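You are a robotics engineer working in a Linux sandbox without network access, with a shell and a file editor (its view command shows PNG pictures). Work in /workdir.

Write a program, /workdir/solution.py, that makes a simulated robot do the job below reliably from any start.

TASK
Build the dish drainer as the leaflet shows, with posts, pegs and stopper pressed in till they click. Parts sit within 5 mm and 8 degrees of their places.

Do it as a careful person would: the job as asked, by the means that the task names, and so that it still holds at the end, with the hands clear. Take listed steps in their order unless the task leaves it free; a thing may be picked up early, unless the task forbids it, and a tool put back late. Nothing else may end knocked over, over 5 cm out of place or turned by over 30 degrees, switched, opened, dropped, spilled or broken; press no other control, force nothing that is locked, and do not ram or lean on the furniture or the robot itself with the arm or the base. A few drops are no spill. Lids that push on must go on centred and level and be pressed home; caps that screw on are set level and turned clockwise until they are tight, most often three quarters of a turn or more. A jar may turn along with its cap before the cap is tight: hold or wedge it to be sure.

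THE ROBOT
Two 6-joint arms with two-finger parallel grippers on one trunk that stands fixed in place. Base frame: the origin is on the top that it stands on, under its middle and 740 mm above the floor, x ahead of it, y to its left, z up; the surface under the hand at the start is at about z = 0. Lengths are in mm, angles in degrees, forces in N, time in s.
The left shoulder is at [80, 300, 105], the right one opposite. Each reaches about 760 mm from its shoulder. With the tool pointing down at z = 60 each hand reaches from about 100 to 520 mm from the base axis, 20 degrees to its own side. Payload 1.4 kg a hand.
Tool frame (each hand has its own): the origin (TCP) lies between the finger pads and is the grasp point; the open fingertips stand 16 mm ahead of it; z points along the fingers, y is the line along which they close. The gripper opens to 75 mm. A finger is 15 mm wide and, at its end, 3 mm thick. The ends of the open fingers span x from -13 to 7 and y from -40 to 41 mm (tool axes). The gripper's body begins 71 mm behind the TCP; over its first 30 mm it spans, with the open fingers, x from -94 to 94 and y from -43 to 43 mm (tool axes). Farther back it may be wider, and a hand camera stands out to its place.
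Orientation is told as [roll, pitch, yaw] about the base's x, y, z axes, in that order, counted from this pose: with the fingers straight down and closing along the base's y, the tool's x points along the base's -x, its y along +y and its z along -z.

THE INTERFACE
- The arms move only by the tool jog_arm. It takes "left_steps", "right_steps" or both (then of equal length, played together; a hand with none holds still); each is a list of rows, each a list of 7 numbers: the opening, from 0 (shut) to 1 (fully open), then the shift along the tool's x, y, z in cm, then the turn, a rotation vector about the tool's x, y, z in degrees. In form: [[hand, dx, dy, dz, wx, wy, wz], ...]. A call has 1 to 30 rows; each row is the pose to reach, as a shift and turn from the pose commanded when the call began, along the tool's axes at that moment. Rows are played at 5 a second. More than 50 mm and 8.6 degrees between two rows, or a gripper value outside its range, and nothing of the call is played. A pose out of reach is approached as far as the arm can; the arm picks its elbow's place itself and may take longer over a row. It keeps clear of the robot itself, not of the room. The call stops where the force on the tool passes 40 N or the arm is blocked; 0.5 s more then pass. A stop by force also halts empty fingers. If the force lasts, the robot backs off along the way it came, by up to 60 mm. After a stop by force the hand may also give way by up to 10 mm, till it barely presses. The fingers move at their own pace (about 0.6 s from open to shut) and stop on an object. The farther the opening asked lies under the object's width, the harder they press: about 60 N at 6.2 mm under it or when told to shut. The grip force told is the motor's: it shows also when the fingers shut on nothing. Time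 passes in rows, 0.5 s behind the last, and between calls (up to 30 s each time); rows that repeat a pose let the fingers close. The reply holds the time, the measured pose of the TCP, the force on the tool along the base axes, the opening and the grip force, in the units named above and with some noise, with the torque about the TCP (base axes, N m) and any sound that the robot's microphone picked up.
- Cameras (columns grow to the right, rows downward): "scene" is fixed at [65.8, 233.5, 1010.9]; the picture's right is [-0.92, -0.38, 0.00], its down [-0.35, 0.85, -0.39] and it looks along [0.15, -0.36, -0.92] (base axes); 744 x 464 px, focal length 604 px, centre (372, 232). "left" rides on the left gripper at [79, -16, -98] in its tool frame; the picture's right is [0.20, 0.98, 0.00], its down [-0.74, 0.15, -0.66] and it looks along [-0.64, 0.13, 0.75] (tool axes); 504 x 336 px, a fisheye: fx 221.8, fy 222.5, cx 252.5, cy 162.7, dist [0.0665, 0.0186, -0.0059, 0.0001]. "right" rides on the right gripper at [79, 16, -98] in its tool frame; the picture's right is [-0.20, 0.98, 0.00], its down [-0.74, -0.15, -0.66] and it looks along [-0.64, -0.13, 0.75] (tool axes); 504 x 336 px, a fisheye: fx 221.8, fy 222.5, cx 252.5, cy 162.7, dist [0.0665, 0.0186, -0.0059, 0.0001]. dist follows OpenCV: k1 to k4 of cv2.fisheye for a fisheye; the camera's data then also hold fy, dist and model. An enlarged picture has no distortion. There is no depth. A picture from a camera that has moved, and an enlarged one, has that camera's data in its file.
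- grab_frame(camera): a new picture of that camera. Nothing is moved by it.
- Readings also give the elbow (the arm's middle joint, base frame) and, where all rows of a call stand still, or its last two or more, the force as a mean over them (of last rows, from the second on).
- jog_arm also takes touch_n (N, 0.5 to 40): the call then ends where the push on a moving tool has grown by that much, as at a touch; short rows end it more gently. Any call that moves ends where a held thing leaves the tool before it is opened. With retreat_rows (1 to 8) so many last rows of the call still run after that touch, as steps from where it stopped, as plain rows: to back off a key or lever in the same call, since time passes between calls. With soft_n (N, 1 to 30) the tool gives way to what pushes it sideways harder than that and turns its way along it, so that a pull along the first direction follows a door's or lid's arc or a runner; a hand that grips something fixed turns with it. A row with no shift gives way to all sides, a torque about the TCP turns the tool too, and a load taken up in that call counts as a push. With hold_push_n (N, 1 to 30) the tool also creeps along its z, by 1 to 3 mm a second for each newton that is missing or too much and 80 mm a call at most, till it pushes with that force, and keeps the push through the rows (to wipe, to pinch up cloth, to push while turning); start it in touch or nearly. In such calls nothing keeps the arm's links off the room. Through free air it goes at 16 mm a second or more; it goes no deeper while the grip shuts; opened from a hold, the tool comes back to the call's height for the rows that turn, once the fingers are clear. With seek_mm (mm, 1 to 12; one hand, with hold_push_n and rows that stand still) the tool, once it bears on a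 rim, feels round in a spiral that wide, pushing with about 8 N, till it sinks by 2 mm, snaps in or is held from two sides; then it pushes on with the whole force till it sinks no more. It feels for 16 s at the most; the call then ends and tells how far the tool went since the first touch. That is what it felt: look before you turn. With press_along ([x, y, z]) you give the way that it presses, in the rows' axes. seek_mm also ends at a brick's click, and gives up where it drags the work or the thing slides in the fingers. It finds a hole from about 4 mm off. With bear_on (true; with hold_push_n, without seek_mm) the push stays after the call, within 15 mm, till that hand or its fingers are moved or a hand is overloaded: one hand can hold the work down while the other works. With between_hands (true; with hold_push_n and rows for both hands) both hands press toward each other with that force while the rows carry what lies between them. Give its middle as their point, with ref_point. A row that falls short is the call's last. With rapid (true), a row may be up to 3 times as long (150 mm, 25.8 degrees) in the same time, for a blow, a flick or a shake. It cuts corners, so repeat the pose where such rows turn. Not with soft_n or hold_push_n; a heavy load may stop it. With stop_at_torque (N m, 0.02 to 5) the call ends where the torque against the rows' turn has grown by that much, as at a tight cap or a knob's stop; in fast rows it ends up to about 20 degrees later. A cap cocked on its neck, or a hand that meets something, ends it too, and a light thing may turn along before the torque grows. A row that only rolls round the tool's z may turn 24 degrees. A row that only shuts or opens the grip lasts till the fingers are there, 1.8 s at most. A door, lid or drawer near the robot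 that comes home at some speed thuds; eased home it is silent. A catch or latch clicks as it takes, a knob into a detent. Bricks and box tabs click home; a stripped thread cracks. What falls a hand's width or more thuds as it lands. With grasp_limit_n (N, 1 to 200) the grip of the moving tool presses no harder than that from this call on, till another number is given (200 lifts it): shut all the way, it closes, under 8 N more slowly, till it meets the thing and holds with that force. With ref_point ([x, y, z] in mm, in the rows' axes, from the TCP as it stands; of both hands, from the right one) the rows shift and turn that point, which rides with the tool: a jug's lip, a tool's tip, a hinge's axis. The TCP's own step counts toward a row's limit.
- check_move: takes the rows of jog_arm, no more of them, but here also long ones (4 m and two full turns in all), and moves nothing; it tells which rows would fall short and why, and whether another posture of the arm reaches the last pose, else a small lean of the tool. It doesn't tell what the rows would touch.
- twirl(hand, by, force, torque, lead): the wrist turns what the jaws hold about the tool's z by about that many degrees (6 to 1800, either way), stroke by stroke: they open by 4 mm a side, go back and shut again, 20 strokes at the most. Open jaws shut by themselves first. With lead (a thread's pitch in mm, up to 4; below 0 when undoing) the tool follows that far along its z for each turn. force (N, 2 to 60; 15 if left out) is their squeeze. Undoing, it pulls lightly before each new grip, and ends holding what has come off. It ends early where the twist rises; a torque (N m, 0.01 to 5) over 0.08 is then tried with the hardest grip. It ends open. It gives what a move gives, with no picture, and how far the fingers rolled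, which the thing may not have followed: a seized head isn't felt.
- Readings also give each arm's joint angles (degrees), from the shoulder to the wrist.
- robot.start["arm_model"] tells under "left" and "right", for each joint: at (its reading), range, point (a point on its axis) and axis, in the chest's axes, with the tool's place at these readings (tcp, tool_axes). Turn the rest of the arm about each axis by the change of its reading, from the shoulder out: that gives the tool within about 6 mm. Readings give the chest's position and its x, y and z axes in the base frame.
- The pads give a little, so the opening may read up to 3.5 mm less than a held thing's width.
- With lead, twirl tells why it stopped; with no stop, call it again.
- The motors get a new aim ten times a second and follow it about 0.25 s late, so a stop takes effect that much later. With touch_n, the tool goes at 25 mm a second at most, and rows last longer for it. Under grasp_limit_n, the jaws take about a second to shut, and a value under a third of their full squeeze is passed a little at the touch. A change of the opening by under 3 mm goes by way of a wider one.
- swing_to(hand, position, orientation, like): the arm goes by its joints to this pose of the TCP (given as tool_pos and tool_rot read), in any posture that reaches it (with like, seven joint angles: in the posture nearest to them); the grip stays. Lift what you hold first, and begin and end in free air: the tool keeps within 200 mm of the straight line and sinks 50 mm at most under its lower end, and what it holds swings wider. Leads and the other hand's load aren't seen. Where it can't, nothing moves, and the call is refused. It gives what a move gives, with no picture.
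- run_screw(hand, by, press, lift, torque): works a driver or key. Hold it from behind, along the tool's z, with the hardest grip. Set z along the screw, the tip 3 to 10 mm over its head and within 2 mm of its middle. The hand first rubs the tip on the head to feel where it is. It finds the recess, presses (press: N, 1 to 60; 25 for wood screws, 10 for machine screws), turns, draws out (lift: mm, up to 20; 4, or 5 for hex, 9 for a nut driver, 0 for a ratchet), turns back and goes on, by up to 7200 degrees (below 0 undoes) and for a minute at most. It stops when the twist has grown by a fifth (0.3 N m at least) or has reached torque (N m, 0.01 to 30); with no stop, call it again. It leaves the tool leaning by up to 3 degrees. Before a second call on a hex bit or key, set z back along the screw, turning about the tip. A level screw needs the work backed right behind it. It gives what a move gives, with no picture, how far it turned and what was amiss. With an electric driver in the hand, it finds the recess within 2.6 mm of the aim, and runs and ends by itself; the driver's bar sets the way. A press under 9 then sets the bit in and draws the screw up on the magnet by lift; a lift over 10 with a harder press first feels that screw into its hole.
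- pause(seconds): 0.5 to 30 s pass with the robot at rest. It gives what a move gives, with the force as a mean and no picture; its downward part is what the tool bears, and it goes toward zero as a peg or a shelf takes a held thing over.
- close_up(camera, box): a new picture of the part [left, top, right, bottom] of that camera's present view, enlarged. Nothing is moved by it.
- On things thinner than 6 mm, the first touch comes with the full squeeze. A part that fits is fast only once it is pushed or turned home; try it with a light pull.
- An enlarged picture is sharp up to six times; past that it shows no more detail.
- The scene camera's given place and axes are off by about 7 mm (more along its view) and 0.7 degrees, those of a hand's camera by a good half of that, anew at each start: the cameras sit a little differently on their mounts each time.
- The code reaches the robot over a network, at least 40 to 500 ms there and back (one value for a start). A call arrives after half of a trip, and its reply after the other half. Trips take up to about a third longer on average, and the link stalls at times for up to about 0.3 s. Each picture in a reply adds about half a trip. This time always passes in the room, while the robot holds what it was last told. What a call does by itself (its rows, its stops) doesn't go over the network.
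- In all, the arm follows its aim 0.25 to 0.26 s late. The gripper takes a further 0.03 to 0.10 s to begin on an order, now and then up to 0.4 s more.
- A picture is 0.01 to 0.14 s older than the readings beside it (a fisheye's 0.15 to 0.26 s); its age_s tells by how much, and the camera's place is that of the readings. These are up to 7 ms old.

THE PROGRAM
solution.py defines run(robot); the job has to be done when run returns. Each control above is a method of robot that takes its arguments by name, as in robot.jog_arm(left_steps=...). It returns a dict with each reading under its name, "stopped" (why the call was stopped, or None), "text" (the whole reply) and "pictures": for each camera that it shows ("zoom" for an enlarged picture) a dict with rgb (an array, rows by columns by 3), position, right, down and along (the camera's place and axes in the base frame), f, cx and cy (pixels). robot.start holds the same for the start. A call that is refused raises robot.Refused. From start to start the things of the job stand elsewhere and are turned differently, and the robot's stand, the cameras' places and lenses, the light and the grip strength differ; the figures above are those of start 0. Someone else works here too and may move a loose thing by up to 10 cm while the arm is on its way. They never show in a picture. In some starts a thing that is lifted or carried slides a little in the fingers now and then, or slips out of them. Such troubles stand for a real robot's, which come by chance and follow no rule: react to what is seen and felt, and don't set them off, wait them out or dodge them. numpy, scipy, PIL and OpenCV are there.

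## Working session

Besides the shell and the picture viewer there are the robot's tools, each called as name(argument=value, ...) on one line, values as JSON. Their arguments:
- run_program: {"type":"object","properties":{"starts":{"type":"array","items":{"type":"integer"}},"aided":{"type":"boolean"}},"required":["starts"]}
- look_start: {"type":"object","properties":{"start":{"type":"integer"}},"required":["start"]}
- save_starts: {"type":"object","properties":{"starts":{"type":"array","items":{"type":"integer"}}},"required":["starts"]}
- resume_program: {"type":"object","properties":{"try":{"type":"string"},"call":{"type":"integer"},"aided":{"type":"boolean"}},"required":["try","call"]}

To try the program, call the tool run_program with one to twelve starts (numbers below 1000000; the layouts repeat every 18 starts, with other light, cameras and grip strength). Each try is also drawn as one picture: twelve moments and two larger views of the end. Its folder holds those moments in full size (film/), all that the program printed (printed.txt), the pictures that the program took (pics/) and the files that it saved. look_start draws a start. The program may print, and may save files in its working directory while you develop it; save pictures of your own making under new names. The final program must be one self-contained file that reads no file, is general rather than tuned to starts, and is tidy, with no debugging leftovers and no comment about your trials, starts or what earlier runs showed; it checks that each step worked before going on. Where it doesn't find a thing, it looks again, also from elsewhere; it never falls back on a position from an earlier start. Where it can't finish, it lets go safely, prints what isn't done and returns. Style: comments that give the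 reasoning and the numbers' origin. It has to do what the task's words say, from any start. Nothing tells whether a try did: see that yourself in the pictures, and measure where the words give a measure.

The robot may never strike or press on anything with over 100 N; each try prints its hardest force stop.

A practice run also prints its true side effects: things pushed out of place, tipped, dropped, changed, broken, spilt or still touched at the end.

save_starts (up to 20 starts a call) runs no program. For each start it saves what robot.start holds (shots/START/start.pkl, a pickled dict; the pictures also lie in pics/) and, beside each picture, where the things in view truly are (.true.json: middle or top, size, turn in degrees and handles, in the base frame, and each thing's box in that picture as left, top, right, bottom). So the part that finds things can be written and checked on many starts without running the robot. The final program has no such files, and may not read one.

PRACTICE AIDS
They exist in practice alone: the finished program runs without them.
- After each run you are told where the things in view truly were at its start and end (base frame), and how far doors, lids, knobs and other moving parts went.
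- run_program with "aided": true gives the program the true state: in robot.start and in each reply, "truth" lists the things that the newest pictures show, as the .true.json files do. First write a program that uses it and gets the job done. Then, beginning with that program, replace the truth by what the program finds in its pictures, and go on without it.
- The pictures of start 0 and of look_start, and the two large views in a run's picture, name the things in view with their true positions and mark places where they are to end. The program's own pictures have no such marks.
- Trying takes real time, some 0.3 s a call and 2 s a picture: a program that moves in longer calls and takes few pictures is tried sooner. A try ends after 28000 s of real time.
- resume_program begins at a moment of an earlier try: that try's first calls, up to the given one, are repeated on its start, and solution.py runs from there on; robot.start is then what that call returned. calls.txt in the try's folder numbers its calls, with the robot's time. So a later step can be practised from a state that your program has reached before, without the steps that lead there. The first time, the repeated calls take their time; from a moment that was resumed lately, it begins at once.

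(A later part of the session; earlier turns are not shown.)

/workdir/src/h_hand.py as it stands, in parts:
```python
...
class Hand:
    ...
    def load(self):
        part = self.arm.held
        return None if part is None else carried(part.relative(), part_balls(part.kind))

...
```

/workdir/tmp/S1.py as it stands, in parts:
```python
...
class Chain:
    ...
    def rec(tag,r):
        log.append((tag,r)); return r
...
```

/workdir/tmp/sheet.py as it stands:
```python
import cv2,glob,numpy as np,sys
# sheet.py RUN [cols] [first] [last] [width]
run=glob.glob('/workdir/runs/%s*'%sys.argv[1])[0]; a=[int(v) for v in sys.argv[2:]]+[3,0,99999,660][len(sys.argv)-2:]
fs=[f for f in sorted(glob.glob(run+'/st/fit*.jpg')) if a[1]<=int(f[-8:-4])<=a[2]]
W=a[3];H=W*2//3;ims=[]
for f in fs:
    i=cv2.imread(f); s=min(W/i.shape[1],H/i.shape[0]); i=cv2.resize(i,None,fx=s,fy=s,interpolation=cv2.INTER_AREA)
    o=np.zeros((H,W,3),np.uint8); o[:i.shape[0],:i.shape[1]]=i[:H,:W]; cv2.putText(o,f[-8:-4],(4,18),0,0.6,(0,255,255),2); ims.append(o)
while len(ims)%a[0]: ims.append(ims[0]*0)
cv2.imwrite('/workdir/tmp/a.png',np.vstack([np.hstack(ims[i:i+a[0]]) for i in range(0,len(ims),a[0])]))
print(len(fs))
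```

run_program(starts=[3,5,9], aided=true)

```text
start 3: the program ran to its end; ended at 120 s after 39 calls; force stops 0; side effects: none; picture: runs/010_start3/film.png
truly, at the start (base frame, mm): drip tray middle [354.0, -351.0, 11.0], turned -86.0 degrees; plate hoop middle [259.0, -601.0, 47.0], turned 3.0 degrees; plate hoop middle [295.0, -599.0, 47.0], turned 3.0 degrees; plate hoop middle [331.0, -597.0, 47.0], turned 3.0 degrees; plate hoop middle [366.0, -595.0, 47.0], turned 3.0 degrees; plate hoop middle [402.0, -594.0, 47.0], turned 3.0 degrees; plate hoop middle [438.0, -592.0, 47.0], turned 3.0 degrees; cutlery cup middle [96.0, -581.0, 40.0], turned 134.0 degrees; cutlery cup middle [315.0, -706.0, 40.0], turned 88.0 degrees; long rail middle [181.0, -360.0, 7.0], turned -89.0 degrees; short rail middle [-14.0, -210.0, 7.0], turned -90.0 degrees; long rail middle [217.0, -360.0, 7.0], turned -90.0 degrees; short rail middle [349.0, -130.0, 7.0], turned -1.0 degrees; corner post middle [231.0, -61.0, 50.0], turned 94.0 degrees; corner post middle [275.0, -58.0, 50.0], turned 94.0 degrees; corner post middle [319.0, -55.0, 50.0], turned 94.0 degrees
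truly, at the end (base frame, mm): drip tray middle [354.0, -351.0, 11.0], turned -86.0 degrees; plate hoop middle [259.0, -601.0, 47.0], turned 3.0 degrees; plate hoop middle [295.0, -599.0, 47.0], turned 3.0 degrees; plate hoop middle [331.0, -597.0, 47.0], turned 3.0 degrees; plate hoop middle [366.0, -595.0, 47.0], turned 3.0 degrees; plate hoop middle [402.0, -594.0, 47.0], turned 3.0 degrees; plate hoop middle [438.0, -592.0, 47.0], turned 3.0 degrees; cutlery cup middle [96.0, -581.0, 40.0], turned 134.0 degrees; cutlery cup middle [315.0, -706.0, 40.0], turned 88.0 degrees; long rail middle [181.0, -360.0, 7.0], turned -89.0 degrees; short rail middle [-14.0, -210.0, 7.0], turned -90.0 degrees; long rail middle [217.0, -360.0, 7.0], turned -90.0 degrees; short rail middle [349.0, -130.0, 7.0], turned -1.0 degrees; corner post middle [231.0, -61.0, 50.0], turned 94.0 degrees; corner post middle [319.0, -55.0, 50.0], turned 94.0 degrees; corner post middle [363.0, -51.0, 50.0], turned 94.0 degrees
Traceback (most recent call last):
  File "solution.py", line 1856, in run
    try: main(spy)
         ~~~~^^^^^
  File "solution.py", line 1864, in main
    job.mount(kind,seat); mark(job,'done %d %s'%(k,kind))
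    ~~~~~~~~~^^^^^^^^^^^
  File "solution.py", line 1782, in mount
    self.take(plan)
    ~~~~~~~~~^^^^^^
  File "solution.py", line 1702, in take
    self.sight(hand, part)
    ~~~~~~~~~~^^^^^^^^^^^^
  File "solution.py", line 1690, in sight
    raise Trouble('the %s is not where it was' % part.kind)
sol.Trouble: the stopper is not where it was

start 5: the program ran to its end; ended at 129 s after 41 calls; force stops 0; side effects: none; picture: runs/010_start5/film.png
truly, at the start (base frame, mm): drip tray middle [363.0, -258.0, 11.0], turned -87.0 degrees; plate hoop middle [259.0, -548.0, 47.0], turned 4.0 degrees; plate hoop middle [295.0, -545.0, 47.0], turned 4.0 degrees; plate hoop middle [331.0, -542.0, 47.0], turned 4.0 degrees; plate hoop middle [367.0, -540.0, 47.0], turned 4.0 degrees; plate hoop middle [403.0, -537.0, 47.0], turned 4.0 degrees; cutlery cup middle [109.0, -523.0, 40.0], turned -21.0 degrees; long rail middle [151.0, -157.0, 7.0], turned 85.0 degrees; short rail middle [336.0, -54.0, 7.0], turned 2.0 degrees; long rail middle [210.0, -245.0, 7.0], turned -86.0 degrees; short rail middle [346.0, -16.0, 7.0], turned 0.0 degrees; corner post middle [298.0, 33.0, 50.0], turned 89.0 degrees; corner post middle [342.0, 33.0, 50.0], turned 89.0 degrees; corner post middle [386.0, 32.0, 50.0], turned 89.0 degrees; corner post middle [430.0, 32.0, 50.0], turned 89.0 degrees; glass peg middle [474.0, 31.0, 60.0], turned 89.0 degrees
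truly, at the end (base frame, mm): drip tray middle [363.0, -258.0, 11.0], turned -87.0 degrees; plate hoop middle [223.0, -551.0, 47.0], turned 4.0 degrees; plate hoop middle [367.0, -540.0, 47.0], turned 4.0 degrees; plate hoop middle [403.0, -537.0, 47.0], turned 4.0 degrees; cutlery cup middle [109.0, -419.0, 40.0], turned 40.0 degrees; cutlery cup middle [109.0, -523.0, 40.0], turned -21.0 degrees; long rail middle [62.0, -195.0, 7.0], turned 97.0 degrees; short rail middle [336.0, -54.0, 7.0], turned 2.0 degrees; long rail middle [210.0, -245.0, 7.0], turned -86.0 degrees; short rail middle [346.0, -16.0, 7.0], turned 0.0 degrees; corner post middle [298.0, 33.0, 50.0], turned 89.0 degrees; corner post middle [342.0, 33.0, 50.0], turned 89.0 degrees; corner post middle [386.0, 32.0, 50.0], turned 89.0 degrees; corner post middle [430.0, 32.0, 50.0], turned 89.0 degrees; glass peg middle [474.0, 31.0, 60.0], turned 89.0 degrees; glass peg middle [518.0, 30.0, 60.0], turned 89.0 degrees
Traceback (most recent call last):
  File "solution.py", line 1856, in run
    try: main(spy)
         ~~~~^^^^^
  File "solution.py", line 1864, in main
    job.mount(kind,seat); mark(job,'done %d %s'%(k,kind))
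    ~~~~~~~~~^^^^^^^^^^^
  File "solution.py", line 1782, in mount
    self.take(plan)
    ~~~~~~~~~^^^^^^
  File "solution.py", line 1702, in take
    self.sight(hand, part)
    ~~~~~~~~~~^^^^^^^^^^^^
  File "solution.py", line 1690, in sight
    raise Trouble('the %s is not where it was' % part.kind)
sol.Trouble: the stopper is not where it was

start 9: the program ran to its end; ended at 165 s after 65 calls; force stops 0; side effects: none; picture: runs/010_start9/film.png
truly, at the start (base frame, mm): drip tray middle [410.0, -209.0, 11.0], turned -87.0 degrees; plate hoop middle [276.0, -496.0, 47.0], turned 11.0 degrees; plate hoop middle [311.0, -490.0, 47.0], turned 11.0 degrees; plate hoop middle [347.0, -483.0, 47.0], turned 11.0 degrees; plate hoop middle [382.0, -476.0, 47.0], turned 11.0 degrees; plate hoop middle [418.0, -470.0, 47.0], turned 11.0 degrees; plate hoop middle [453.0, -463.0, 47.0], turned 11.0 degrees; cutlery cup middle [169.0, -406.0, 40.0], turned 24.0 degrees; cutlery cup middle [169.0, -512.0, 40.0], turned -59.0 degrees; long rail middle [206.0, -155.0, 7.0], turned -95.0 degrees; short rail middle [396.0, -13.0, 7.0], turned 0.0 degrees; long rail middle [256.0, -101.0, 7.0], turned 91.0 degrees; short rail middle [396.0, 34.0, 7.0], turned 0.0 degrees; corner post middle [262.0, 88.0, 50.0], turned 90.0 degrees; corner post middle [306.0, 88.0, 50.0], turned 90.0 degrees; corner post middle [350.0, 87.0, 50.0], turned 90.0 degrees
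truly, at the end (base frame, mm): drip tray middle [410.0, -209.0, 11.0], turned -87.0 degrees; plate hoop middle [276.0, -496.0, 47.0], turned 11.0 degrees; plate hoop middle [311.0, -490.0, 47.0], turned 11.0 degrees; plate hoop middle [347.0, -483.0, 47.0], turned 11.0 degrees; plate hoop middle [382.0, -476.0, 47.0], turned 11.0 degrees; plate hoop middle [418.0, -470.0, 47.0], turned 11.0 degrees; plate hoop middle [453.0, -463.0, 47.0], turned 11.0 degrees; cutlery cup middle [169.0, -406.0, 40.0], turned 24.0 degrees; cutlery cup middle [169.0, -512.0, 40.0], turned -59.0 degrees; long rail middle [206.0, -155.0, 7.0], turned -95.0 degrees; short rail middle [396.0, -13.0, 7.0], turned 0.0 degrees; long rail middle [256.0, -101.0, 7.0], turned 91.0 degrees; short rail middle [396.0, 34.0, 7.0], turned 0.0 degrees; corner post middle [262.0, 88.0, 50.0], turned 90.0 degrees; corner post middle [306.0, 88.0, 50.0], turned 90.0 degrees; corner post middle [350.0, 87.0, 50.0], turned 90.0 degrees
Traceback (most recent call last):
  File "solution.py", line 1856, in run
    try: main(spy)
         ~~~~^^^^^
  File "solution.py", line 1861, in main
    job=Job(robot); job.survey(); mark(job,'surveyed')
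                    ~~~~~~~~~~^^
  File "solution.py", line 1671, in survey
    self.look_round()
    ~~~~~~~~~~~~~~~^^
  File "solution.py", line 1656, in look_round
    raise Trouble('not found: ' + ', '.join(self.missing()))
sol.Trouble: not found: short rail
```

```bash
cd /workdir; for s in 3 5 9; do echo == $s; grep -v " try \|lag\|route\|see " runs/010_start$s/log.txt | head -40; done; grep "stopper" runs/010_start3/log.txt | grep -v False | tail; python3 tmp/sheet.py 010_start3 4 0 999 520
```

```text
== 3
[0 1]   wall -738.0 0.033 191
[6 21]   wall -744.0 0.034 188
[6 22]  look at [ 429. -333.] ['long rail', 'long rail']
[8 35]  look at [ 102. -330.] ['long rail', 'long rail']
[12 54]  look at [ 129. -453.] ['long rail', 'long rail']
[17 70]   wall -744.0 0.034 188
[17 70]  look at [288. -54.] ['long rail', 'long rail']
[22 93]  look at [ 123. -366.] ['long rail', 'long rail']
[26 109]  look at [ 522. -231.] ['long rail']
[30 123]   wall -741.0 0.032 187
[34 129] MARK surveyed
[34 129] tray [ 365.67 -346.85    0.04] -84.60895897086537
[34 129] leaflet [ 505.16 -381.79    0.  ] 0.2662864956478851
[34 129] holder [325.18 -51.64  -0.08] 5.594733225233888
[34 129] rack [ 365.51 -591.42    0.1 ] 4.005248922149358
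[34 129] long rail [ 229.4  -358.68    0.03] -88.85620527978892
[34 129] long rail [ 193.28 -359.14    0.04] -88.04734155717992
[34 129] short rail [  -4.48 -213.42    0.  ] -88.99008907559892
[34 129] short rail [ 356.19 -126.58   -0.14] 0.5865359648837194
[34 129] cup [ 113.81 -582.23   -0.01] 136.0895973855215
[34 129] cup [ 335.2  -702.76   -0.01] 87.34402575104377
[34 129] stopper [ 216.43 -149.75   -0.02] -1.503288048582038
[34 129] PLAN stopper right 3.3 [ 0.  0. 33.] [ 0.  0. -1.] [ 216.43 -149.75   -0.02]
[39 138] Traceback (most recent call last):
  File "solution.py", line 1856, in run
    try: main(spy)
         ~~~~^^^^^
  File "solution.py", line 1864, in main
    job.mount(kind,seat); mark(job,'done %d %s'%(k,kind))
    ~~~~~~~~~^^^^^^^^^^^
  File "solution.py", line 1782, in mount
    self.take(plan)
    ~~~~~~~~~^^^^^^
  File "solution.py", line 1702, in take
    self.sight(hand, part)
    ~~~~~~~~~~^^^^^^^^^^^^
  File "solution.py", line 1690, in sight
    raise Trouble('the %s is not where it was' % part.kind)
sol.Trouble: the stopper is not where it was

== 5
[0 1]   wall -666.0 0.027 110
[6 21]   wall -657.0 0.024 146
[6 22]  look at [432.   6.] ['holder', 'rack', 'long rail', 'short rail', 'short rail', 'cup', 'cup', 'stopper']
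[8 35]  look at [ 186. -531.] ['rack', 'cup', 'cup', 'stopper']
[10 46]  look at [ 432. -486.] ['rack', 'cup', 'stopper']
[13 59]   wall -642.0 0.023 146
[13 59]  look at [282. 105.] ['rack', 'cup', 'stopper']
[15 67]  look at [  87. -159.] ['rack', 'cup', 'stopper']
[17 73]  look at [480. -99.] ['rack', 'cup', 'stopper']
[20 82]   wall -642.0 0.024 48
[20 82]  look at [-18. 123.] ['rack', 'cup', 'stopper']
[24 95]  look at [ 174. -495.] ['rack', 'cup', 'stopper']
[26 105]  look at [ 486. -324.] ['stopper']
[29 113]   wall -642.0 0.026 79
[29 114]  look at [294. 105.] ['stopper']
[31 119]  look at [ 462. -585.] ['stopper']
[33 124]  look at [ -12. -252.] ['stopper']
[36 132]   wall -642.0 0.022 54
[39 142] MARK surveyed
[39 142] tray [ 360.67 -260.86   -0.42] -87.90099968593935
[39 142] leaflet [ 483.36 -260.72    0.  ] -2.0562999260232497
[39 142] holder [390.43  28.61   0.06] -2.0095135144541456
[39 142] rack [ 304.56 -545.42    0.22] 3.0811335835488176
[39 142] long rail [ 208.08 -244.88   -0.22] -87.73567991834895
[39 142] long rail [ 151.2  -154.98    0.16] 84.12907711252966
[39 142] short rail [349.23 -18.8    0.04] -1.274203719416699
[39 142] short rail [338.42 -56.86   0.04] 0.5142304841032241
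[39 142] cup [ 101.31 -520.43    0.09] -22.03785472096956
[39 142] cup [ 103.35 -416.33    0.06] 39.235757401836906
[39 142] stopper [ 48.   -64.61   0.01] 1.9614990397656444
[39 142] PLAN stopper right 4.2 [ 0.  0. 33.] [ 0.47  0.   -0.88] [ 48.   -64.61   0.01]
[41 149] Traceback (most recent call last):
  File "solution.py", line 1856, in run
    try: main(spy)
         ~~~~^^^^^
  File "solution.py", line 1864, in main
    job.mount(kind,seat); mark(job,'done %d %s'%(k,kind))
    ~~~~~~~~~^^^^^^^^^^^
  File "solution.py", line 1782, in mount
    self.take(plan)
== 9
[0 1]   wall -594.0 0.03 219
[6 19]   wall -597.0 0.031 219
[6 19]  look at [ 405. -327.] ['tray', 'leaflet', 'short rail', 'short rail', 'stopper']
[8 29]  look at [  75. -324.] ['tray', 'leaflet', 'short rail', 'short rail', 'stopper']
[12 45]  look at [372.  15.] ['tray', 'leaflet', 'short rail', 'short rail', 'stopper']
[16 59]   wall -600.0 0.032 219
[16 59]  look at [135. 105.] ['tray', 'leaflet', 'short rail', 'short rail', 'stopper']
[19 67]  look at [ 150. -399.] ['tray', 'leaflet', 'short rail', 'short rail', 'stopper']
[23 79]  look at [ 165. -498.] ['tray', 'leaflet', 'short rail', 'short rail', 'stopper']
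[28 95]   wall -603.0 0.027 183
[28 96]  look at [225. 147.] ['short rail']
[33 111]  look at [ 405. -168.] ['short rail']
[37 123]  look at [ 462. -525.] ['short rail']
[40 131]   wall -600.0 0.029 149
[40 131]  look at [ 117. -354.] ['short rail']
[44 140]  look at [510.  12.] ['short rail']
[46 144]  look at [177.   6.] ['short rail']
[52 155]   wall -600.0 0.029 162
[52 155]  look at [ 6. 78.] ['short rail']
[54 160]  look at [ 108. -354.] ['short rail']
[55 162]   text {} | the right forearm leant on something, up to 31 N / stops so far: 1 / stopped in row 4 (right hand): the arm was blocked; the commanded pose is now the measured one
[55 162]   STOP stopped in row 4 (right hand): the arm was blocked; the commanded pose is now the measured one
[58 169]  look at [ 471. -531.] ['short rail']
[61 177]   wall -600.0 0.028 186
[61 177]  look at [ 39. 111.] ['short rail']
[65 186] Traceback (most recent call last):
  File "solution.py", line 1856, in run
    try: main(spy)
         ~~~~^^^^^
  File "solution.py", line 1861, in main
    job=Job(robot); job.survey(); mark(job,'surveyed')
                    ~~~~~~~~~~^^
  File "solution.py", line 1671, in survey
    self.look_round()
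    ~~~~~~~~~~~~~~~^^
  File "solution.py", line 1656, in look_round
    raise Trouble('not found: ' + ', '.join(self.missing()))
sol.Trouble: not found: short rail

[6 22]   try stopper [ 209.25 -148.94] 0 -> [ 210.04 -148.93    0.2 ] 0 0.84 16 True
[8 32]   see right stopper 0.84 16 [ 0.69  0.28 -0.07 -0.01  0.01 -4.15] [ 218.83 -150.16   -0.01] True
[26 106]   see left stopper 0.54 13 [-0.14 -0.05  0.   -0.   -0.    0.1 ] [ 216.13 -149.58   -0.01] True
[29 118]   see right stopper 0.82 14 [-0.   -0.01  0.01  0.    0.    1.25] [ 216.57 -149.71   -0.01] True
[34 129]   see right stopper 0.82 14 [ 0.03  0.03 -0.01  0.    0.   -0.17] [ 216.43 -149.75   -0.02] True
[34 129] stopper [ 216.43 -149.75   -0.02] -1.503288048582038
[34 129] PLAN stopper right 3.3 [ 0.  0. 33.] [ 0.  0. -1.] [ 216.43 -149.75   -0.02]
sol.Trouble: the stopper is not where it was
11
```

View /workdir/tmp/a.png

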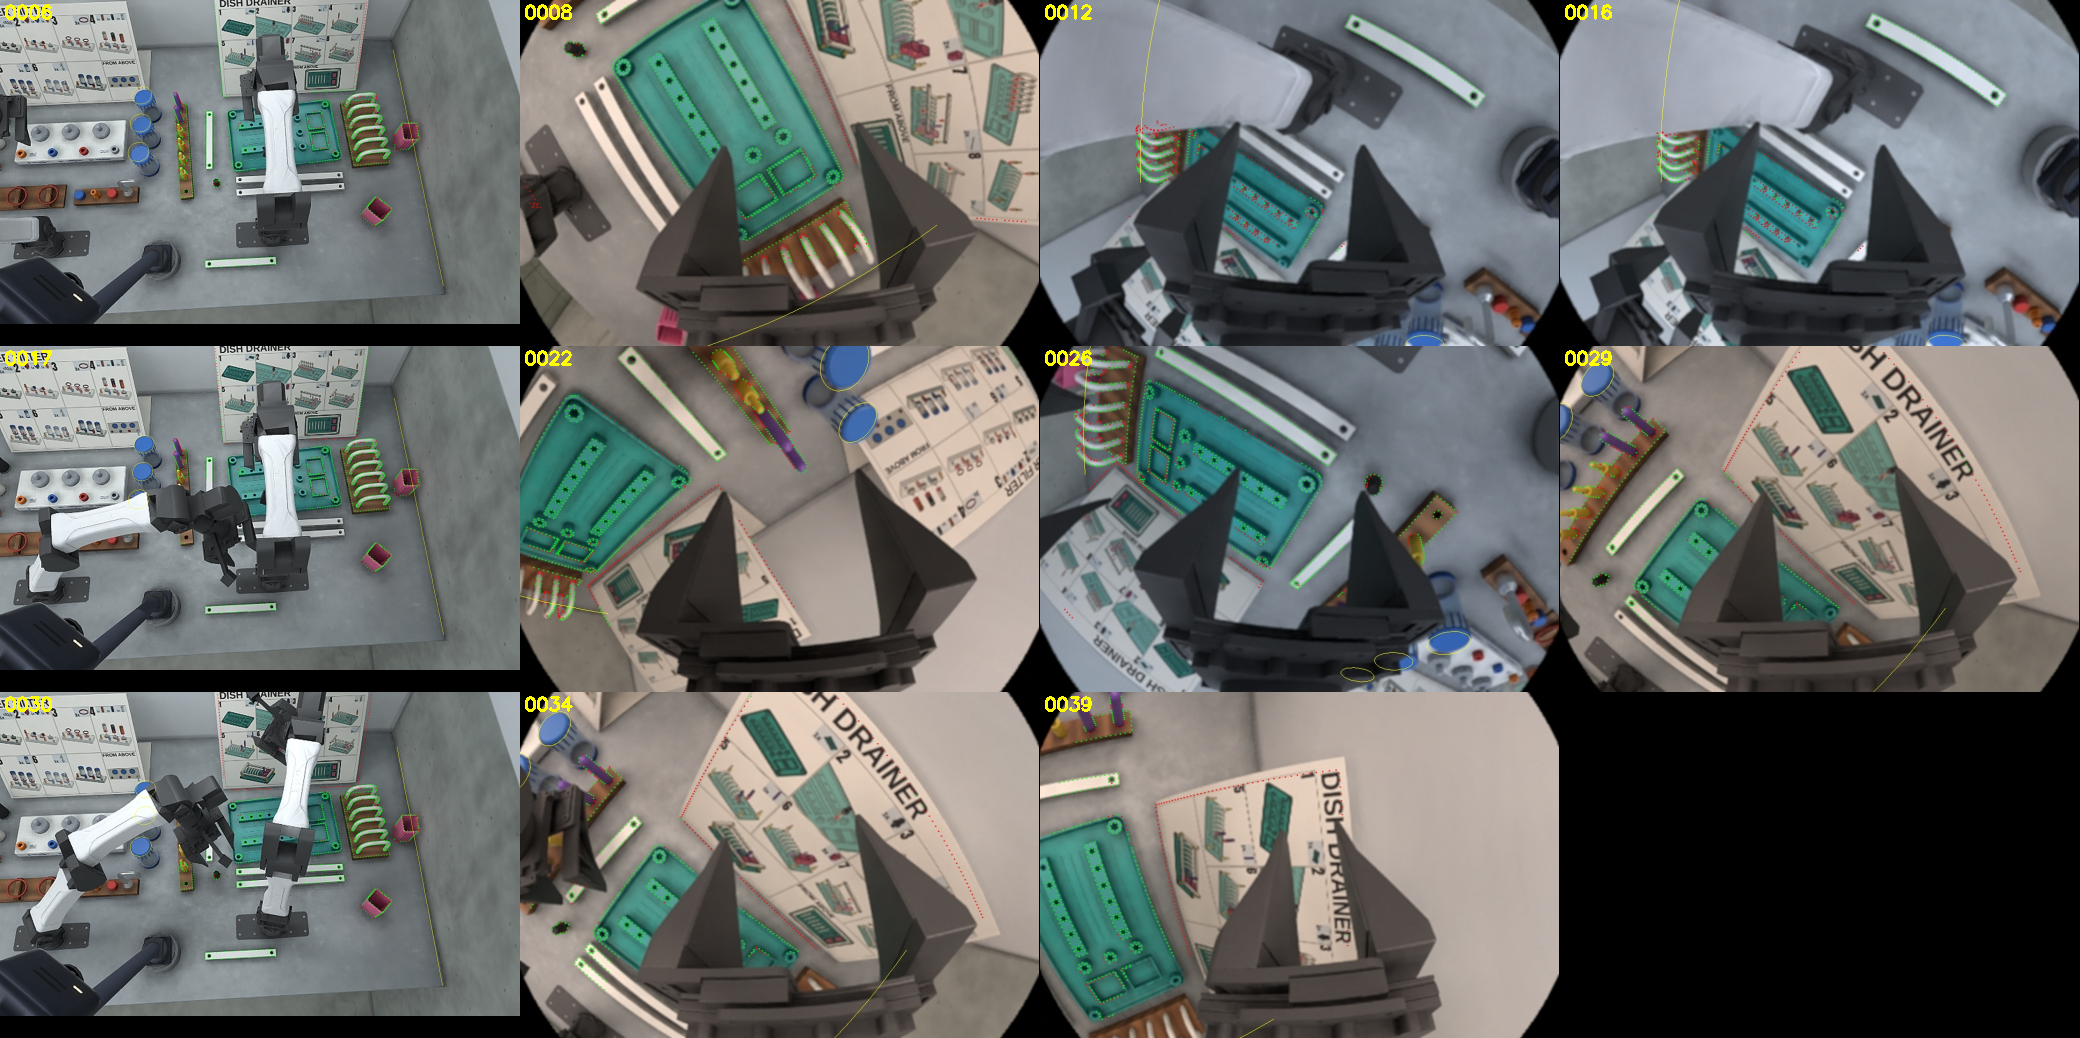

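```bash
cd /workdir && python3 - <<'EOF'
import pickle,numpy as np
np.set_printoptions(precision=1,suppress=True,linewidth=200)
for run,lo,hi in (('010_start3',26,39),('010_start9',53,57),('010_start5',36,41)):
  print(run)
  for n,k,a,r,t in pickle.load(open(f'runs/{run}/rec.pkl','rb')):
    if lo<=n<=hi and k=='jog_arm':
        h='right' if 'right_steps' in a else 'left'
        print(n,h,len(a[h+'_steps']),r[h+'_tool_pos'],r[h+'_joint angles'],round(t,1),[l for l in r['text'].split('\n') if not l.startswith(('left_','right_','chest','t:','left joints','right joints'))])
EOF
grep -n "route\|lag" runs/010_start3/log.txt | tail -12 | cut -c1-150
```

```text
010_start3
27 left 28 [214.4, -165.3, 174.4] [62.2, 44.2, 0.0, 36.1, 88.1, 76.8, 93.4] 2.5 ['left hand out of reach, approached as far as the arm can: row 2 (row 2: joint 4 at its end (1 is at the shoulder); short by 21.0 mm and 5.0 degrees)']
28 right 29 [521.8, -292.6, 277.3] [-12.7, 12.6, 0.0, 73.8, 59.9, 63.7, 116.6] 3.9 []
31 left 30 [346.5, -144.6, 118.5] [48.0, 44.8, 0.0, 50.0, 72.7, 73.5, 116.6] 2.3 ['left hand out of reach, approached as far as the arm can: row 5 (row 5: joint 6 at its end (1 is at the shoulder); short by 4.0 mm and 2.0 degrees)']
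32 left 3 [331.6, -165.5, 125.2] [50.4, 47.5, 0.0, 44.3, 74.3, 72.9, 113.6] 0.8 []
33 right 14 [521.0, -301.1, 280.4] [-13.8, 11.9, 0.0, 74.5, 59.2, 63.5, 117.2] 0.7 ['right hand out of reach, approached as far as the arm can: row 1 (row 1: joint 6 at its end (1 is at the shoulder); short by 21.0 mm and 5.0 degrees)']
35 left 30 [336.5, -145.8, 104.5] [48.7, 43.7, 0.0, 55.1, 69.6, 72.8, 116.5] 1.0 ['left hand out of reach, approached as far as the arm can: row 1 (row 1: joint 6 at its end (1 is at the shoulder); short by 4.0 mm and 2.0 degrees)']
36 left 16 [122.9, -66.0, 173.5] [68.2, 15.7, 0.0, 78.8, 75.9, 77.0, 69.7] 2.2 []
37 right 30 [533.1, -287.7, 309.6] [-11.9, 13.4, 0.0, 68.4, 59.0, 63.3, 117.4] 1.8 ['right hand out of reach, approached as far as the arm can: row 1 (row 1: joint 6 at its end (1 is at the shoulder); short by 12.0 mm and 1.0 degrees)']
38 right 14 [553.2, -237.3, 319.5] [-7.3, 40.7, 0.0, 19.3, 84.4, 58.0, 82.2] 1.8 []
010_start9
53 left 25 [42.8, 33.4, 206.5] [98.6, -1.6, 0.0, 86.7, 83.4, 107.3, 39.2] 1.9 ["left hand out of reach, approached as far as the arm can: row 1 (row 1: the arm would meet the robot's body; short by 25.0 mm and 3.0 degrees)"]
55 right 27 [389.8, -513.1, 271.1] [-41.8, 18.5, 0.0, 52.0, 86.4, 82.4, 62.9] 2.1 ['the right forearm leant on something, up to 31 N', 'stops so far: 1', 'stopped in row 4 (right hand): the arm was blocked; the commanded pose is now the measured one']
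56 left 30 [51.6, 28.2, 216.3] [103.5, -2.4, 0.0, 87.1, 82.2, 118.3, 37.3] 1.4 ["left hand out of reach, approached as far as the arm can: row 2 (row 2: the arm would meet the robot's body; short by 6.0 mm and 6.0 degrees)", 'stops so far: 1']
57 left 18 [137.3, 13.4, 178.3] [90.1, -3.0, 0.0, 99.2, 65.8, 111.8, -23.2] 2.1 ['stops so far: 1']
010_start5
37 left 29 [116.7, 133.8, 209.9] [75.6, -18.7, 0.0, 99.5, 87.1, 93.1, -5.8] 3.8 ['left hand out of reach, approached as far as the arm can: row 27 (row 27: joint 4 at its end (1 is at the shoulder); short by 23.0 mm and 7.0 degrees)']
38 right 20 [311.3, -274.5, 225.2] [26.7, -20.4, 0.0, 105.2, 80.2, 107.5, -107.6] 3.2 []
40 right 23 [52.2, -79.0, 68.5] [91.0, -26.5, 0.0, 139.1, 41.0, 84.0, -18.1] 4.3 []
116:[22 94]   route 3 0.0 -8.9 [-8.9  39.87]
117:[24 103]   route 1 0.0 -36.6 [ 26.53 -36.6 ]
118:[25 104]    lag [-12.89 -10.36  19.15 -22.74   0.66  13.76] [-1.  1.  1. -1.  1.  1.] band [0.32 0.06 0.68 0.54 0.52 1.08] bias [-0.26 -0.26  0.26
131:[26 109]   route 1 0.0 5.7 [ 5.67 33.36]
132:[27 112]   route 3 0.0 32.3 [32.41 40.  ]
133:[28 116]    lag [  1.58   2.02   4.94  12.9    2.91 -10.36] [1. 1. 1. 1. 1. 1.] band [0.34 0.41 0.46 0.66 0.7  0.65] bias [ 0.63 -0.13  0.66  0.57
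152:[30 123]   route 1 0.0 6.2 [ 6.24 33.36]
153:[32 126]   route 1 0.0 40.0 [40. 40.]
154:[33 127]    lag [-21.96 -12.81  29.6   18.1    5.1  -22.8 ] [-1. -1.  1.  1.  1. -1.] band [0.49 0.56 0.6  0.8  0.85 0.79] bias [ 0.37 -0.39  0.92
174:[34 129]   route 1 0.0 -9.2 [-9.21 32.01]
175:[36 133]   route 1 0.0 -57.5 [ 40.  -57.5]
176:[38 136]    lag [ 52.52 -41.19  98.14 -18.49  32.18 -90.77] [ 1. -1.  1.  1.  1. -1.] band [0.63 0.7  0.74 0.66 0.99 0.94] bias [ 0.63 -0.64  1.18
```

```bash
cd /workdir && python3 tmp/sheet.py 010_start9 5 0 999 420; grep "try tray\|try short" runs/010_start9/log.txt | awk '$NF=="True" || $(NF-2)>0.5' | head -30
```

```text
22
[15 55]   try tray [ 405. -213.] -90 -> [ 405.26 -216.19    0.35] -88 0.88 210 False
[15 55]   try tray [ 405. -213.] 90 -> [ 405.31 -216.1     0.34] 92 0.58 170 False
[28 93]   try tray [ 405. -219.] -90 -> [ 405.79 -219.04    1.96] -88 0.85 394 True
[28 93]   try tray [ 405. -219.] 90 -> [ 405.66 -218.77    2.91] 92 0.51 237 False
[28 95]   try short rail [ 201. -201.] 84 -> [ 198.15 -218.91    0.12] 84 0.89 56 False
[28 95]   try short rail [402.  24.] -3 -> [398.51  23.69  -0.43] -1 1.0 53 True
[28 95]   try short rail [474. 354.] 87 -> [473.65 353.44  -0.26] 88 0.51 29 False
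[28 95]   try short rail [ 201. -201.] 84 -> [ 198.15 -218.91    0.12] 84 0.89 56 False
[28 95]   try short rail [474. 354.] 87 -> [473.66 353.44  -0.27] 88 0.51 29 False
[37 122]   try short rail [ 207. -129.] 84 -> [ 207.12 -129.01    0.04] 84 0.79 64 False
[37 122]   try short rail [ 198. -225.] 84 -> [ 197.09 -221.34   -0.51] 84 0.88 69 False
[40 131]   try short rail [ 207. -135.] 84 -> [ 207.36 -134.84    0.06] 84 0.76 47 False
[40 131]   try short rail [ 198. -231.] 84 -> [ 198.17 -221.36   -0.11] 84 0.86 50 False
[40 131]   try short rail [474. 399.] -90 -> [474.16 402.05   0.51] -91 0.52 29 False
[44 139]   try short rail [213. -84.] 87 -> [241.14 -84.22  10.74] 90 0.81 52 False
[52 155]   try short rail [ 201. -201.] 84 -> [ 198.7  -218.23    0.14] 84 0.87 52 False
[52 155]   try short rail [ 210. -105.] 84 -> [ 211.04 -101.63    0.24] 84 0.86 49 False
[52 155]   try short rail [474. 399.] -90 -> [473.73 401.69   0.48] -91 0.52 29 False
[54 159]   try short rail [ 201. -201.] 84 -> [ 194.32 -211.8     4.14] 84 0.85 53 False
[54 160]   try short rail [ 210. -105.] 84 -> [ 210.09 -101.3     0.78] 84 0.86 57 False
[58 168]   try short rail [ 210. -126.] 84 -> [ 214.01 -104.4    -3.48] 84 0.89 74 False
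[58 168]   try short rail [ 201. -222.] 84 -> [ 199.48 -220.32   -0.57] 84 0.88 64 False
[61 176]   try short rail [ 204. -183.] 84 -> [ 202.83 -185.17   -0.01] 84 0.79 48 False
[61 176]   try short rail [477. 402.] -90 -> [476.4  412.24   1.4 ] -92 0.55 31 False
[61 176]   try short rail [213. -87.] 84 -> [ 212.09 -101.43   -0.8 ] 84 0.86 49 False
[65 186]   try short rail [384. 357.] -90 -> [386.23 358.94   1.12] -92 0.51 30 False
```

View /workdir/tmp/a.png

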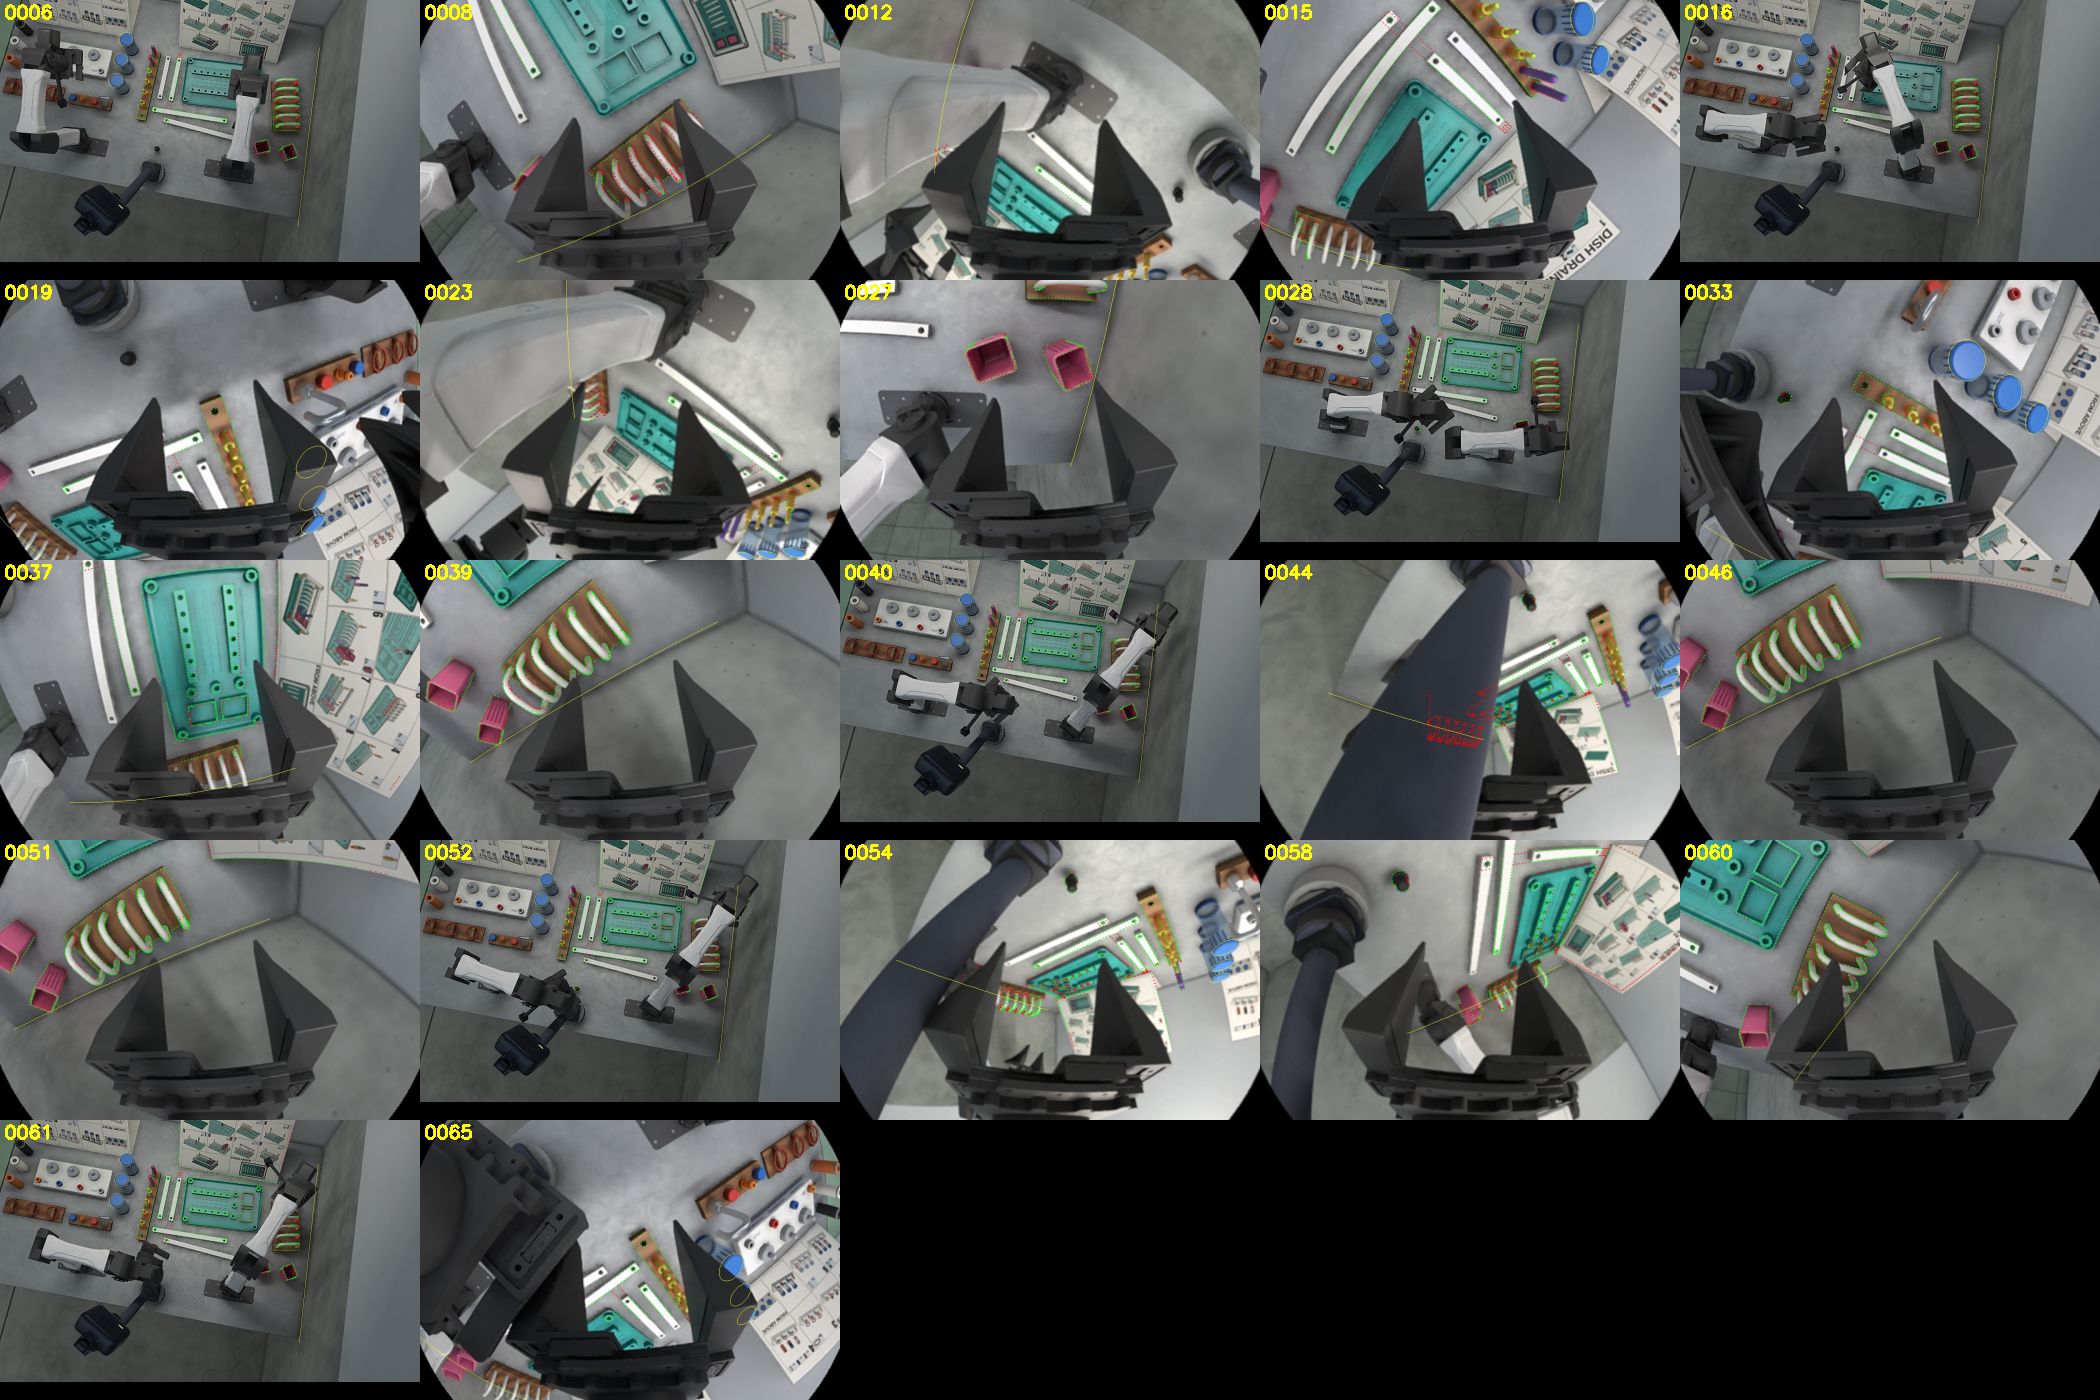

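```bash
cd /workdir && python3 - <<'EOF'
import pickle,numpy as np
for run in ('010_start3','010_start9','010_start5'):
  print(run)
  for n,k,a,r,t in pickle.load(open(f'runs/{run}/rec.pkl','rb')):
    if k=='jog_arm' and ('reach' in r['text'] or 'leant' in r['text']):
        h='right' if 'right_steps' in a else 'left'
        print(n,h,r[h+'_joint angles'],[l[50:] for l in r['text'].split('\n') if 'reach' in l or 'leant' in l][0][:120])
EOF
grep "route" runs/010_start9/log.txt | tr '\n' ' '; python3 tmp/sheet.py 010_start5 3 36 999 700; grep stopper runs/010_start5/log.txt | grep -v False | tail -4
```

```text
010_start3
5 left [-5.2, -12.1, 0.0, 91.5, 87.2, 89.7, 0.0] rm can: row 3 (row 3: joint 4 at its end (1 is at the shoulder); short by 20.0 mm and 4.0 degrees)
14 left [79.0, 32.0, 0.0, 53.1, 64.3, 75.7, 96.8] rm can: row 1 (row 1: the arm would meet the other arm; short by 8.0 mm and 5.0 degrees)
18 left [75.7, 36.6, 0.0, 42.2, 87.0, 79.1, 77.3] rm can: row 5 (row 5: joint 4 at its end (1 is at the shoulder); short by 10.0 mm and 3.0 degrees)
20 right [32.7, 5.3, 0.0, 80.5, 70.0, 88.6, 51.5] arm can: row 15 (row 15: the arm would meet the other arm; short by 5.0 mm and 1.0 degrees)
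25 left [66.2, 50.7, 0.0, 23.8, 86.3, 77.0, 89.7] rm can: row 4 (row 4: joint 4 at its end (1 is at the shoulder); short by 37.0 mm and 7.0 degrees)
27 left [62.2, 44.2, 0.0, 36.1, 88.1, 76.8, 93.4] rm can: row 2 (row 2: joint 4 at its end (1 is at the shoulder); short by 21.0 mm and 5.0 degrees)
31 left [48.0, 44.8, 0.0, 50.0, 72.7, 73.5, 116.6] rm can: row 5 (row 5: joint 6 at its end (1 is at the shoulder); short by 4.0 mm and 2.0 degrees)
33 right [-13.8, 11.9, 0.0, 74.5, 59.2, 63.5, 117.2] arm can: row 1 (row 1: joint 6 at its end (1 is at the shoulder); short by 21.0 mm and 5.0 degrees)
35 left [48.7, 43.7, 0.0, 55.1, 69.6, 72.8, 116.5] rm can: row 1 (row 1: joint 6 at its end (1 is at the shoulder); short by 4.0 mm and 2.0 degrees)
37 right [-11.9, 13.4, 0.0, 68.4, 59.0, 63.3, 117.4] arm can: row 1 (row 1: joint 6 at its end (1 is at the shoulder); short by 12.0 mm and 1.0 degrees)
010_start9
5 left [-4.5, -12.4, 0.0, 91.9, 87.3, 90.2, 0.2] rm can: row 3 (row 3: joint 4 at its end (1 is at the shoulder); short by 19.0 mm and 4.0 degrees)
11 left [83.2, 34.0, 0.0, 47.3, 70.4, 79.8, 97.0] rm can: row 19 (row 19: the arm would meet the other arm; short by 6.0 mm and 1.0 degrees)
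13 left [80.1, -9.7, 0.0, 93.1, 87.4, 93.5, 6.8] rm can: row 24 (row 24: joint 4 at its end (1 is at the shoulder); short by 7.0 mm and 2.0 degrees)
17 left [19.5, -18.8, 0.0, 102.0, 87.5, 91.1, 14.5] rm can: row 11 (row 11: joint 4 at its end (1 is at the shoulder); short by 11.0 mm and 3.0 degrees)
21 left [83.4, 33.1, 0.0, 47.4, 65.5, 97.0, 80.3] rm can: row 22 (row 22: the arm would meet the other arm; short by 22.0 mm and 2.0 degrees)
22 left [83.5, 33.1, 0.0, 47.4, 65.5, 97.0, 80.3] rm can: row 1 (row 1: the arm would meet the other arm; short by 10.0 mm and 1.0 degrees)
24 left [80.5, 20.6, 0.0, 49.5, 87.7, 101.8, 29.9] rm can: row 15 (row 15: joint 4 at its end (1 is at the shoulder); short by 16.0 mm and 4.0 degrees)
29 left [79.5, 21.2, 0.0, 47.8, 87.8, 102.2, 29.5] rm can: row 1 (row 1: joint 4 at its end (1 is at the shoulder); short by 35.0 mm and 6.0 degrees)
30 left [72.4, 5.1, 0.0, 77.2, 87.4, 96.4, 36.9] rm can: row 8 (row 8: joint 4 at its end (1 is at the shoulder); short by 9.0 mm and 3.0 degrees)
34 left [86.9, 11.3, 0.0, 69.7, 87.5, 97.2, 41.2] rm can: row 3 (row 3: the arm would meet the other arm; short by 42.0 mm and 6.0 degrees)
35 left [85.3, 10.2, 0.0, 72.1, 87.4, 101.1, 40.8] rm can: row 2 (row 2: joint 4 at its end (1 is at the shoulder); short by 24.0 mm and 5.0 degrees)
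41 right [-29.8, -1.0, 0.0, 80.9, 87.3, 87.0, 30.3] arm can: row 7 (row 7: joint 4 at its end (1 is at the shoulder); short by 10.0 mm and 3.0 degrees)
42 left [100.9, 15.4, 0.0, 67.9, 88.6, 105.4, 39.7] rm can: row 3 (row 3: the arm would meet the robot's body; short by 28.0 mm and 4.0 degrees)
43 left [100.9, 15.4, 0.0, 67.9, 88.6, 105.5, 39.7] rm can: row 1 (row 1: the arm would meet the robot's body; short by 10.0 mm and 3.0 degrees)
45 right [-28.7, 27.3, 0.0, 43.9, 87.5, 82.6, 63.6] arm can: row 7 (row 7: joint 4 at its end (1 is at the shoulder); short by 13.0 mm and 1.0 degrees)
47 left [101.5, 14.1, 0.0, 68.2, 87.8, 106.5, 36.6] rm can: row 2 (row 2: joint 4 at its end (1 is at the shoulder); short by 22.0 mm and 8.0 degrees)
49 right [-29.8, 27.2, 0.0, 44.0, 87.7, 82.6, 64.3] arm can: row 1 (row 1: joint 4 at its end (1 is at the shoulder); short by 34.0 mm and 2.0 degrees)
53 left [98.6, -1.6, 0.0, 86.7, 83.4, 107.3, 39.2] rm can: row 1 (row 1: the arm would meet the robot's body; short by 25.0 mm and 3.0 degrees)
55 right [-41.8, 18.5, 0.0, 52.0, 86.4, 82.4, 62.9] 
56 left [103.5, -2.4, 0.0, 87.1, 82.2, 118.3, 37.3] rm can: row 2 (row 2: the arm would meet the robot's body; short by 6.0 mm and 6.0 degrees)
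62 left [101.3, -0.9, 0.0, 97.6, 76.0, 115.8, 16.6] rm can: row 4 (row 4: the arm would meet the robot's body; short by 16.0 mm and 5.0 degrees)
63 right [68.6, 8.4, 0.0, 79.9, 74.9, 73.8, 93.4] arm can: row 27 (row 27: the arm would meet the other arm; short by 5.0 mm and 1.0 degrees)
64 right [68.7, 8.4, 0.0, 79.9, 74.9, 73.9, 93.2] arm can: row 1 (row 1: the arm would meet the other arm; short by 8.0 mm and 1.0 degrees)
010_start5
5 left [-5.1, -12.6, 0.0, 91.9, 87.2, 90.2, 0.0] rm can: row 3 (row 3: joint 4 at its end (1 is at the shoulder); short by 20.0 mm and 4.0 degrees)
22 left [-6.9, -12.2, 0.0, 92.6, 86.9, 87.6, 2.5] rm can: row 3 (row 3: joint 4 at its end (1 is at the shoulder); short by 10.0 mm and 3.0 degrees)
37 left [75.6, -18.7, 0.0, 99.5, 87.1, 93.1, -5.8] rm can: row 27 (row 27: joint 4 at its end (1 is at the shoulder); short by 23.0 mm and 7.0 degrees)
[4 6]   route 1 0.0 24.6 [24.56 28.79] [6 19]   route 1 0.0 40.0 [40. 40.] [8 29]   route 1 0.0 40.0 [40. 40.] [9 33]   route 3 0.0 -23.0 [ 26.7  -23.05] [12 45]   route 1 0.0 -27.2 [-27.18  36.44] [13 50]   route 1 0.0 40.0 [40. 40.] [16 60]   route 1 0.0 27.9 [35.92 28.79] [17 62]   route 1 0.0 18.8 [40.   18.77] [19 67]   route 1 0.0 17.4 [17.35 40.  ] [20 70]   route 1 0.0 -33.2 [ 31.33 -33.2 ] [23 79]   route 1 0.0 -24.4 [-24.41  36.44] [24 82]   route 1 0.0 -7.7 [40.   -7.72] [28 96]   route 3 0.0 -7.6 [-7.58 28.79] [30 102]   route 1 0.0 -16.1 [ 40.   -16.05] [33 113]   route 3 0.0 -15.1 [-15.12  28.79] [35 118]   route 1 0.0 14.8 [14.83 40.  ] [37 123]   route 1 0.0 32.2 [40.   32.15] [40 131]   route 1 0.0 27.0 [27.01 39.87] [41 134]   route 3 0.0 -16.9 [ 17.57 -16.94] [44 140]   route 1 0.0 40.0 [40. 40.] [46 144]   route 1 0.0 -22.4 [-22.42  29.21] [48 147]   route 1 0.0 -24.3 [ 38.21 -24.29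] [52 155]   route 1 0.0 -2.6 [-2.61 36.75] [54 160]   route 1 0.0 36.6 [36.58 39.87] [55 162]   route 3 0.0 -13.1 [-13.13  17.77] [58 169]   route 1 0.0 -18.8 [-18.82  40.  ] [61 177]   route 1 0.0 20.7 [20.73 28.79] [62 179]   route 1 0.0 -48.1 [ 40.   -47.62] 3
[35 130]   try stopper [ 46.17 -65.07] 0 -> [ 47.36 -65.3    2.2 ] 0 0.62 15 True
[39 142] stopper [ 48.   -64.61   0.01] 1.9614990397656444
[39 142] PLAN stopper right 4.2 [ 0.  0. 33.] [ 0.47  0.   -0.88] [ 48.   -64.61   0.01]
sol.Trouble: the stopper is not where it was
```

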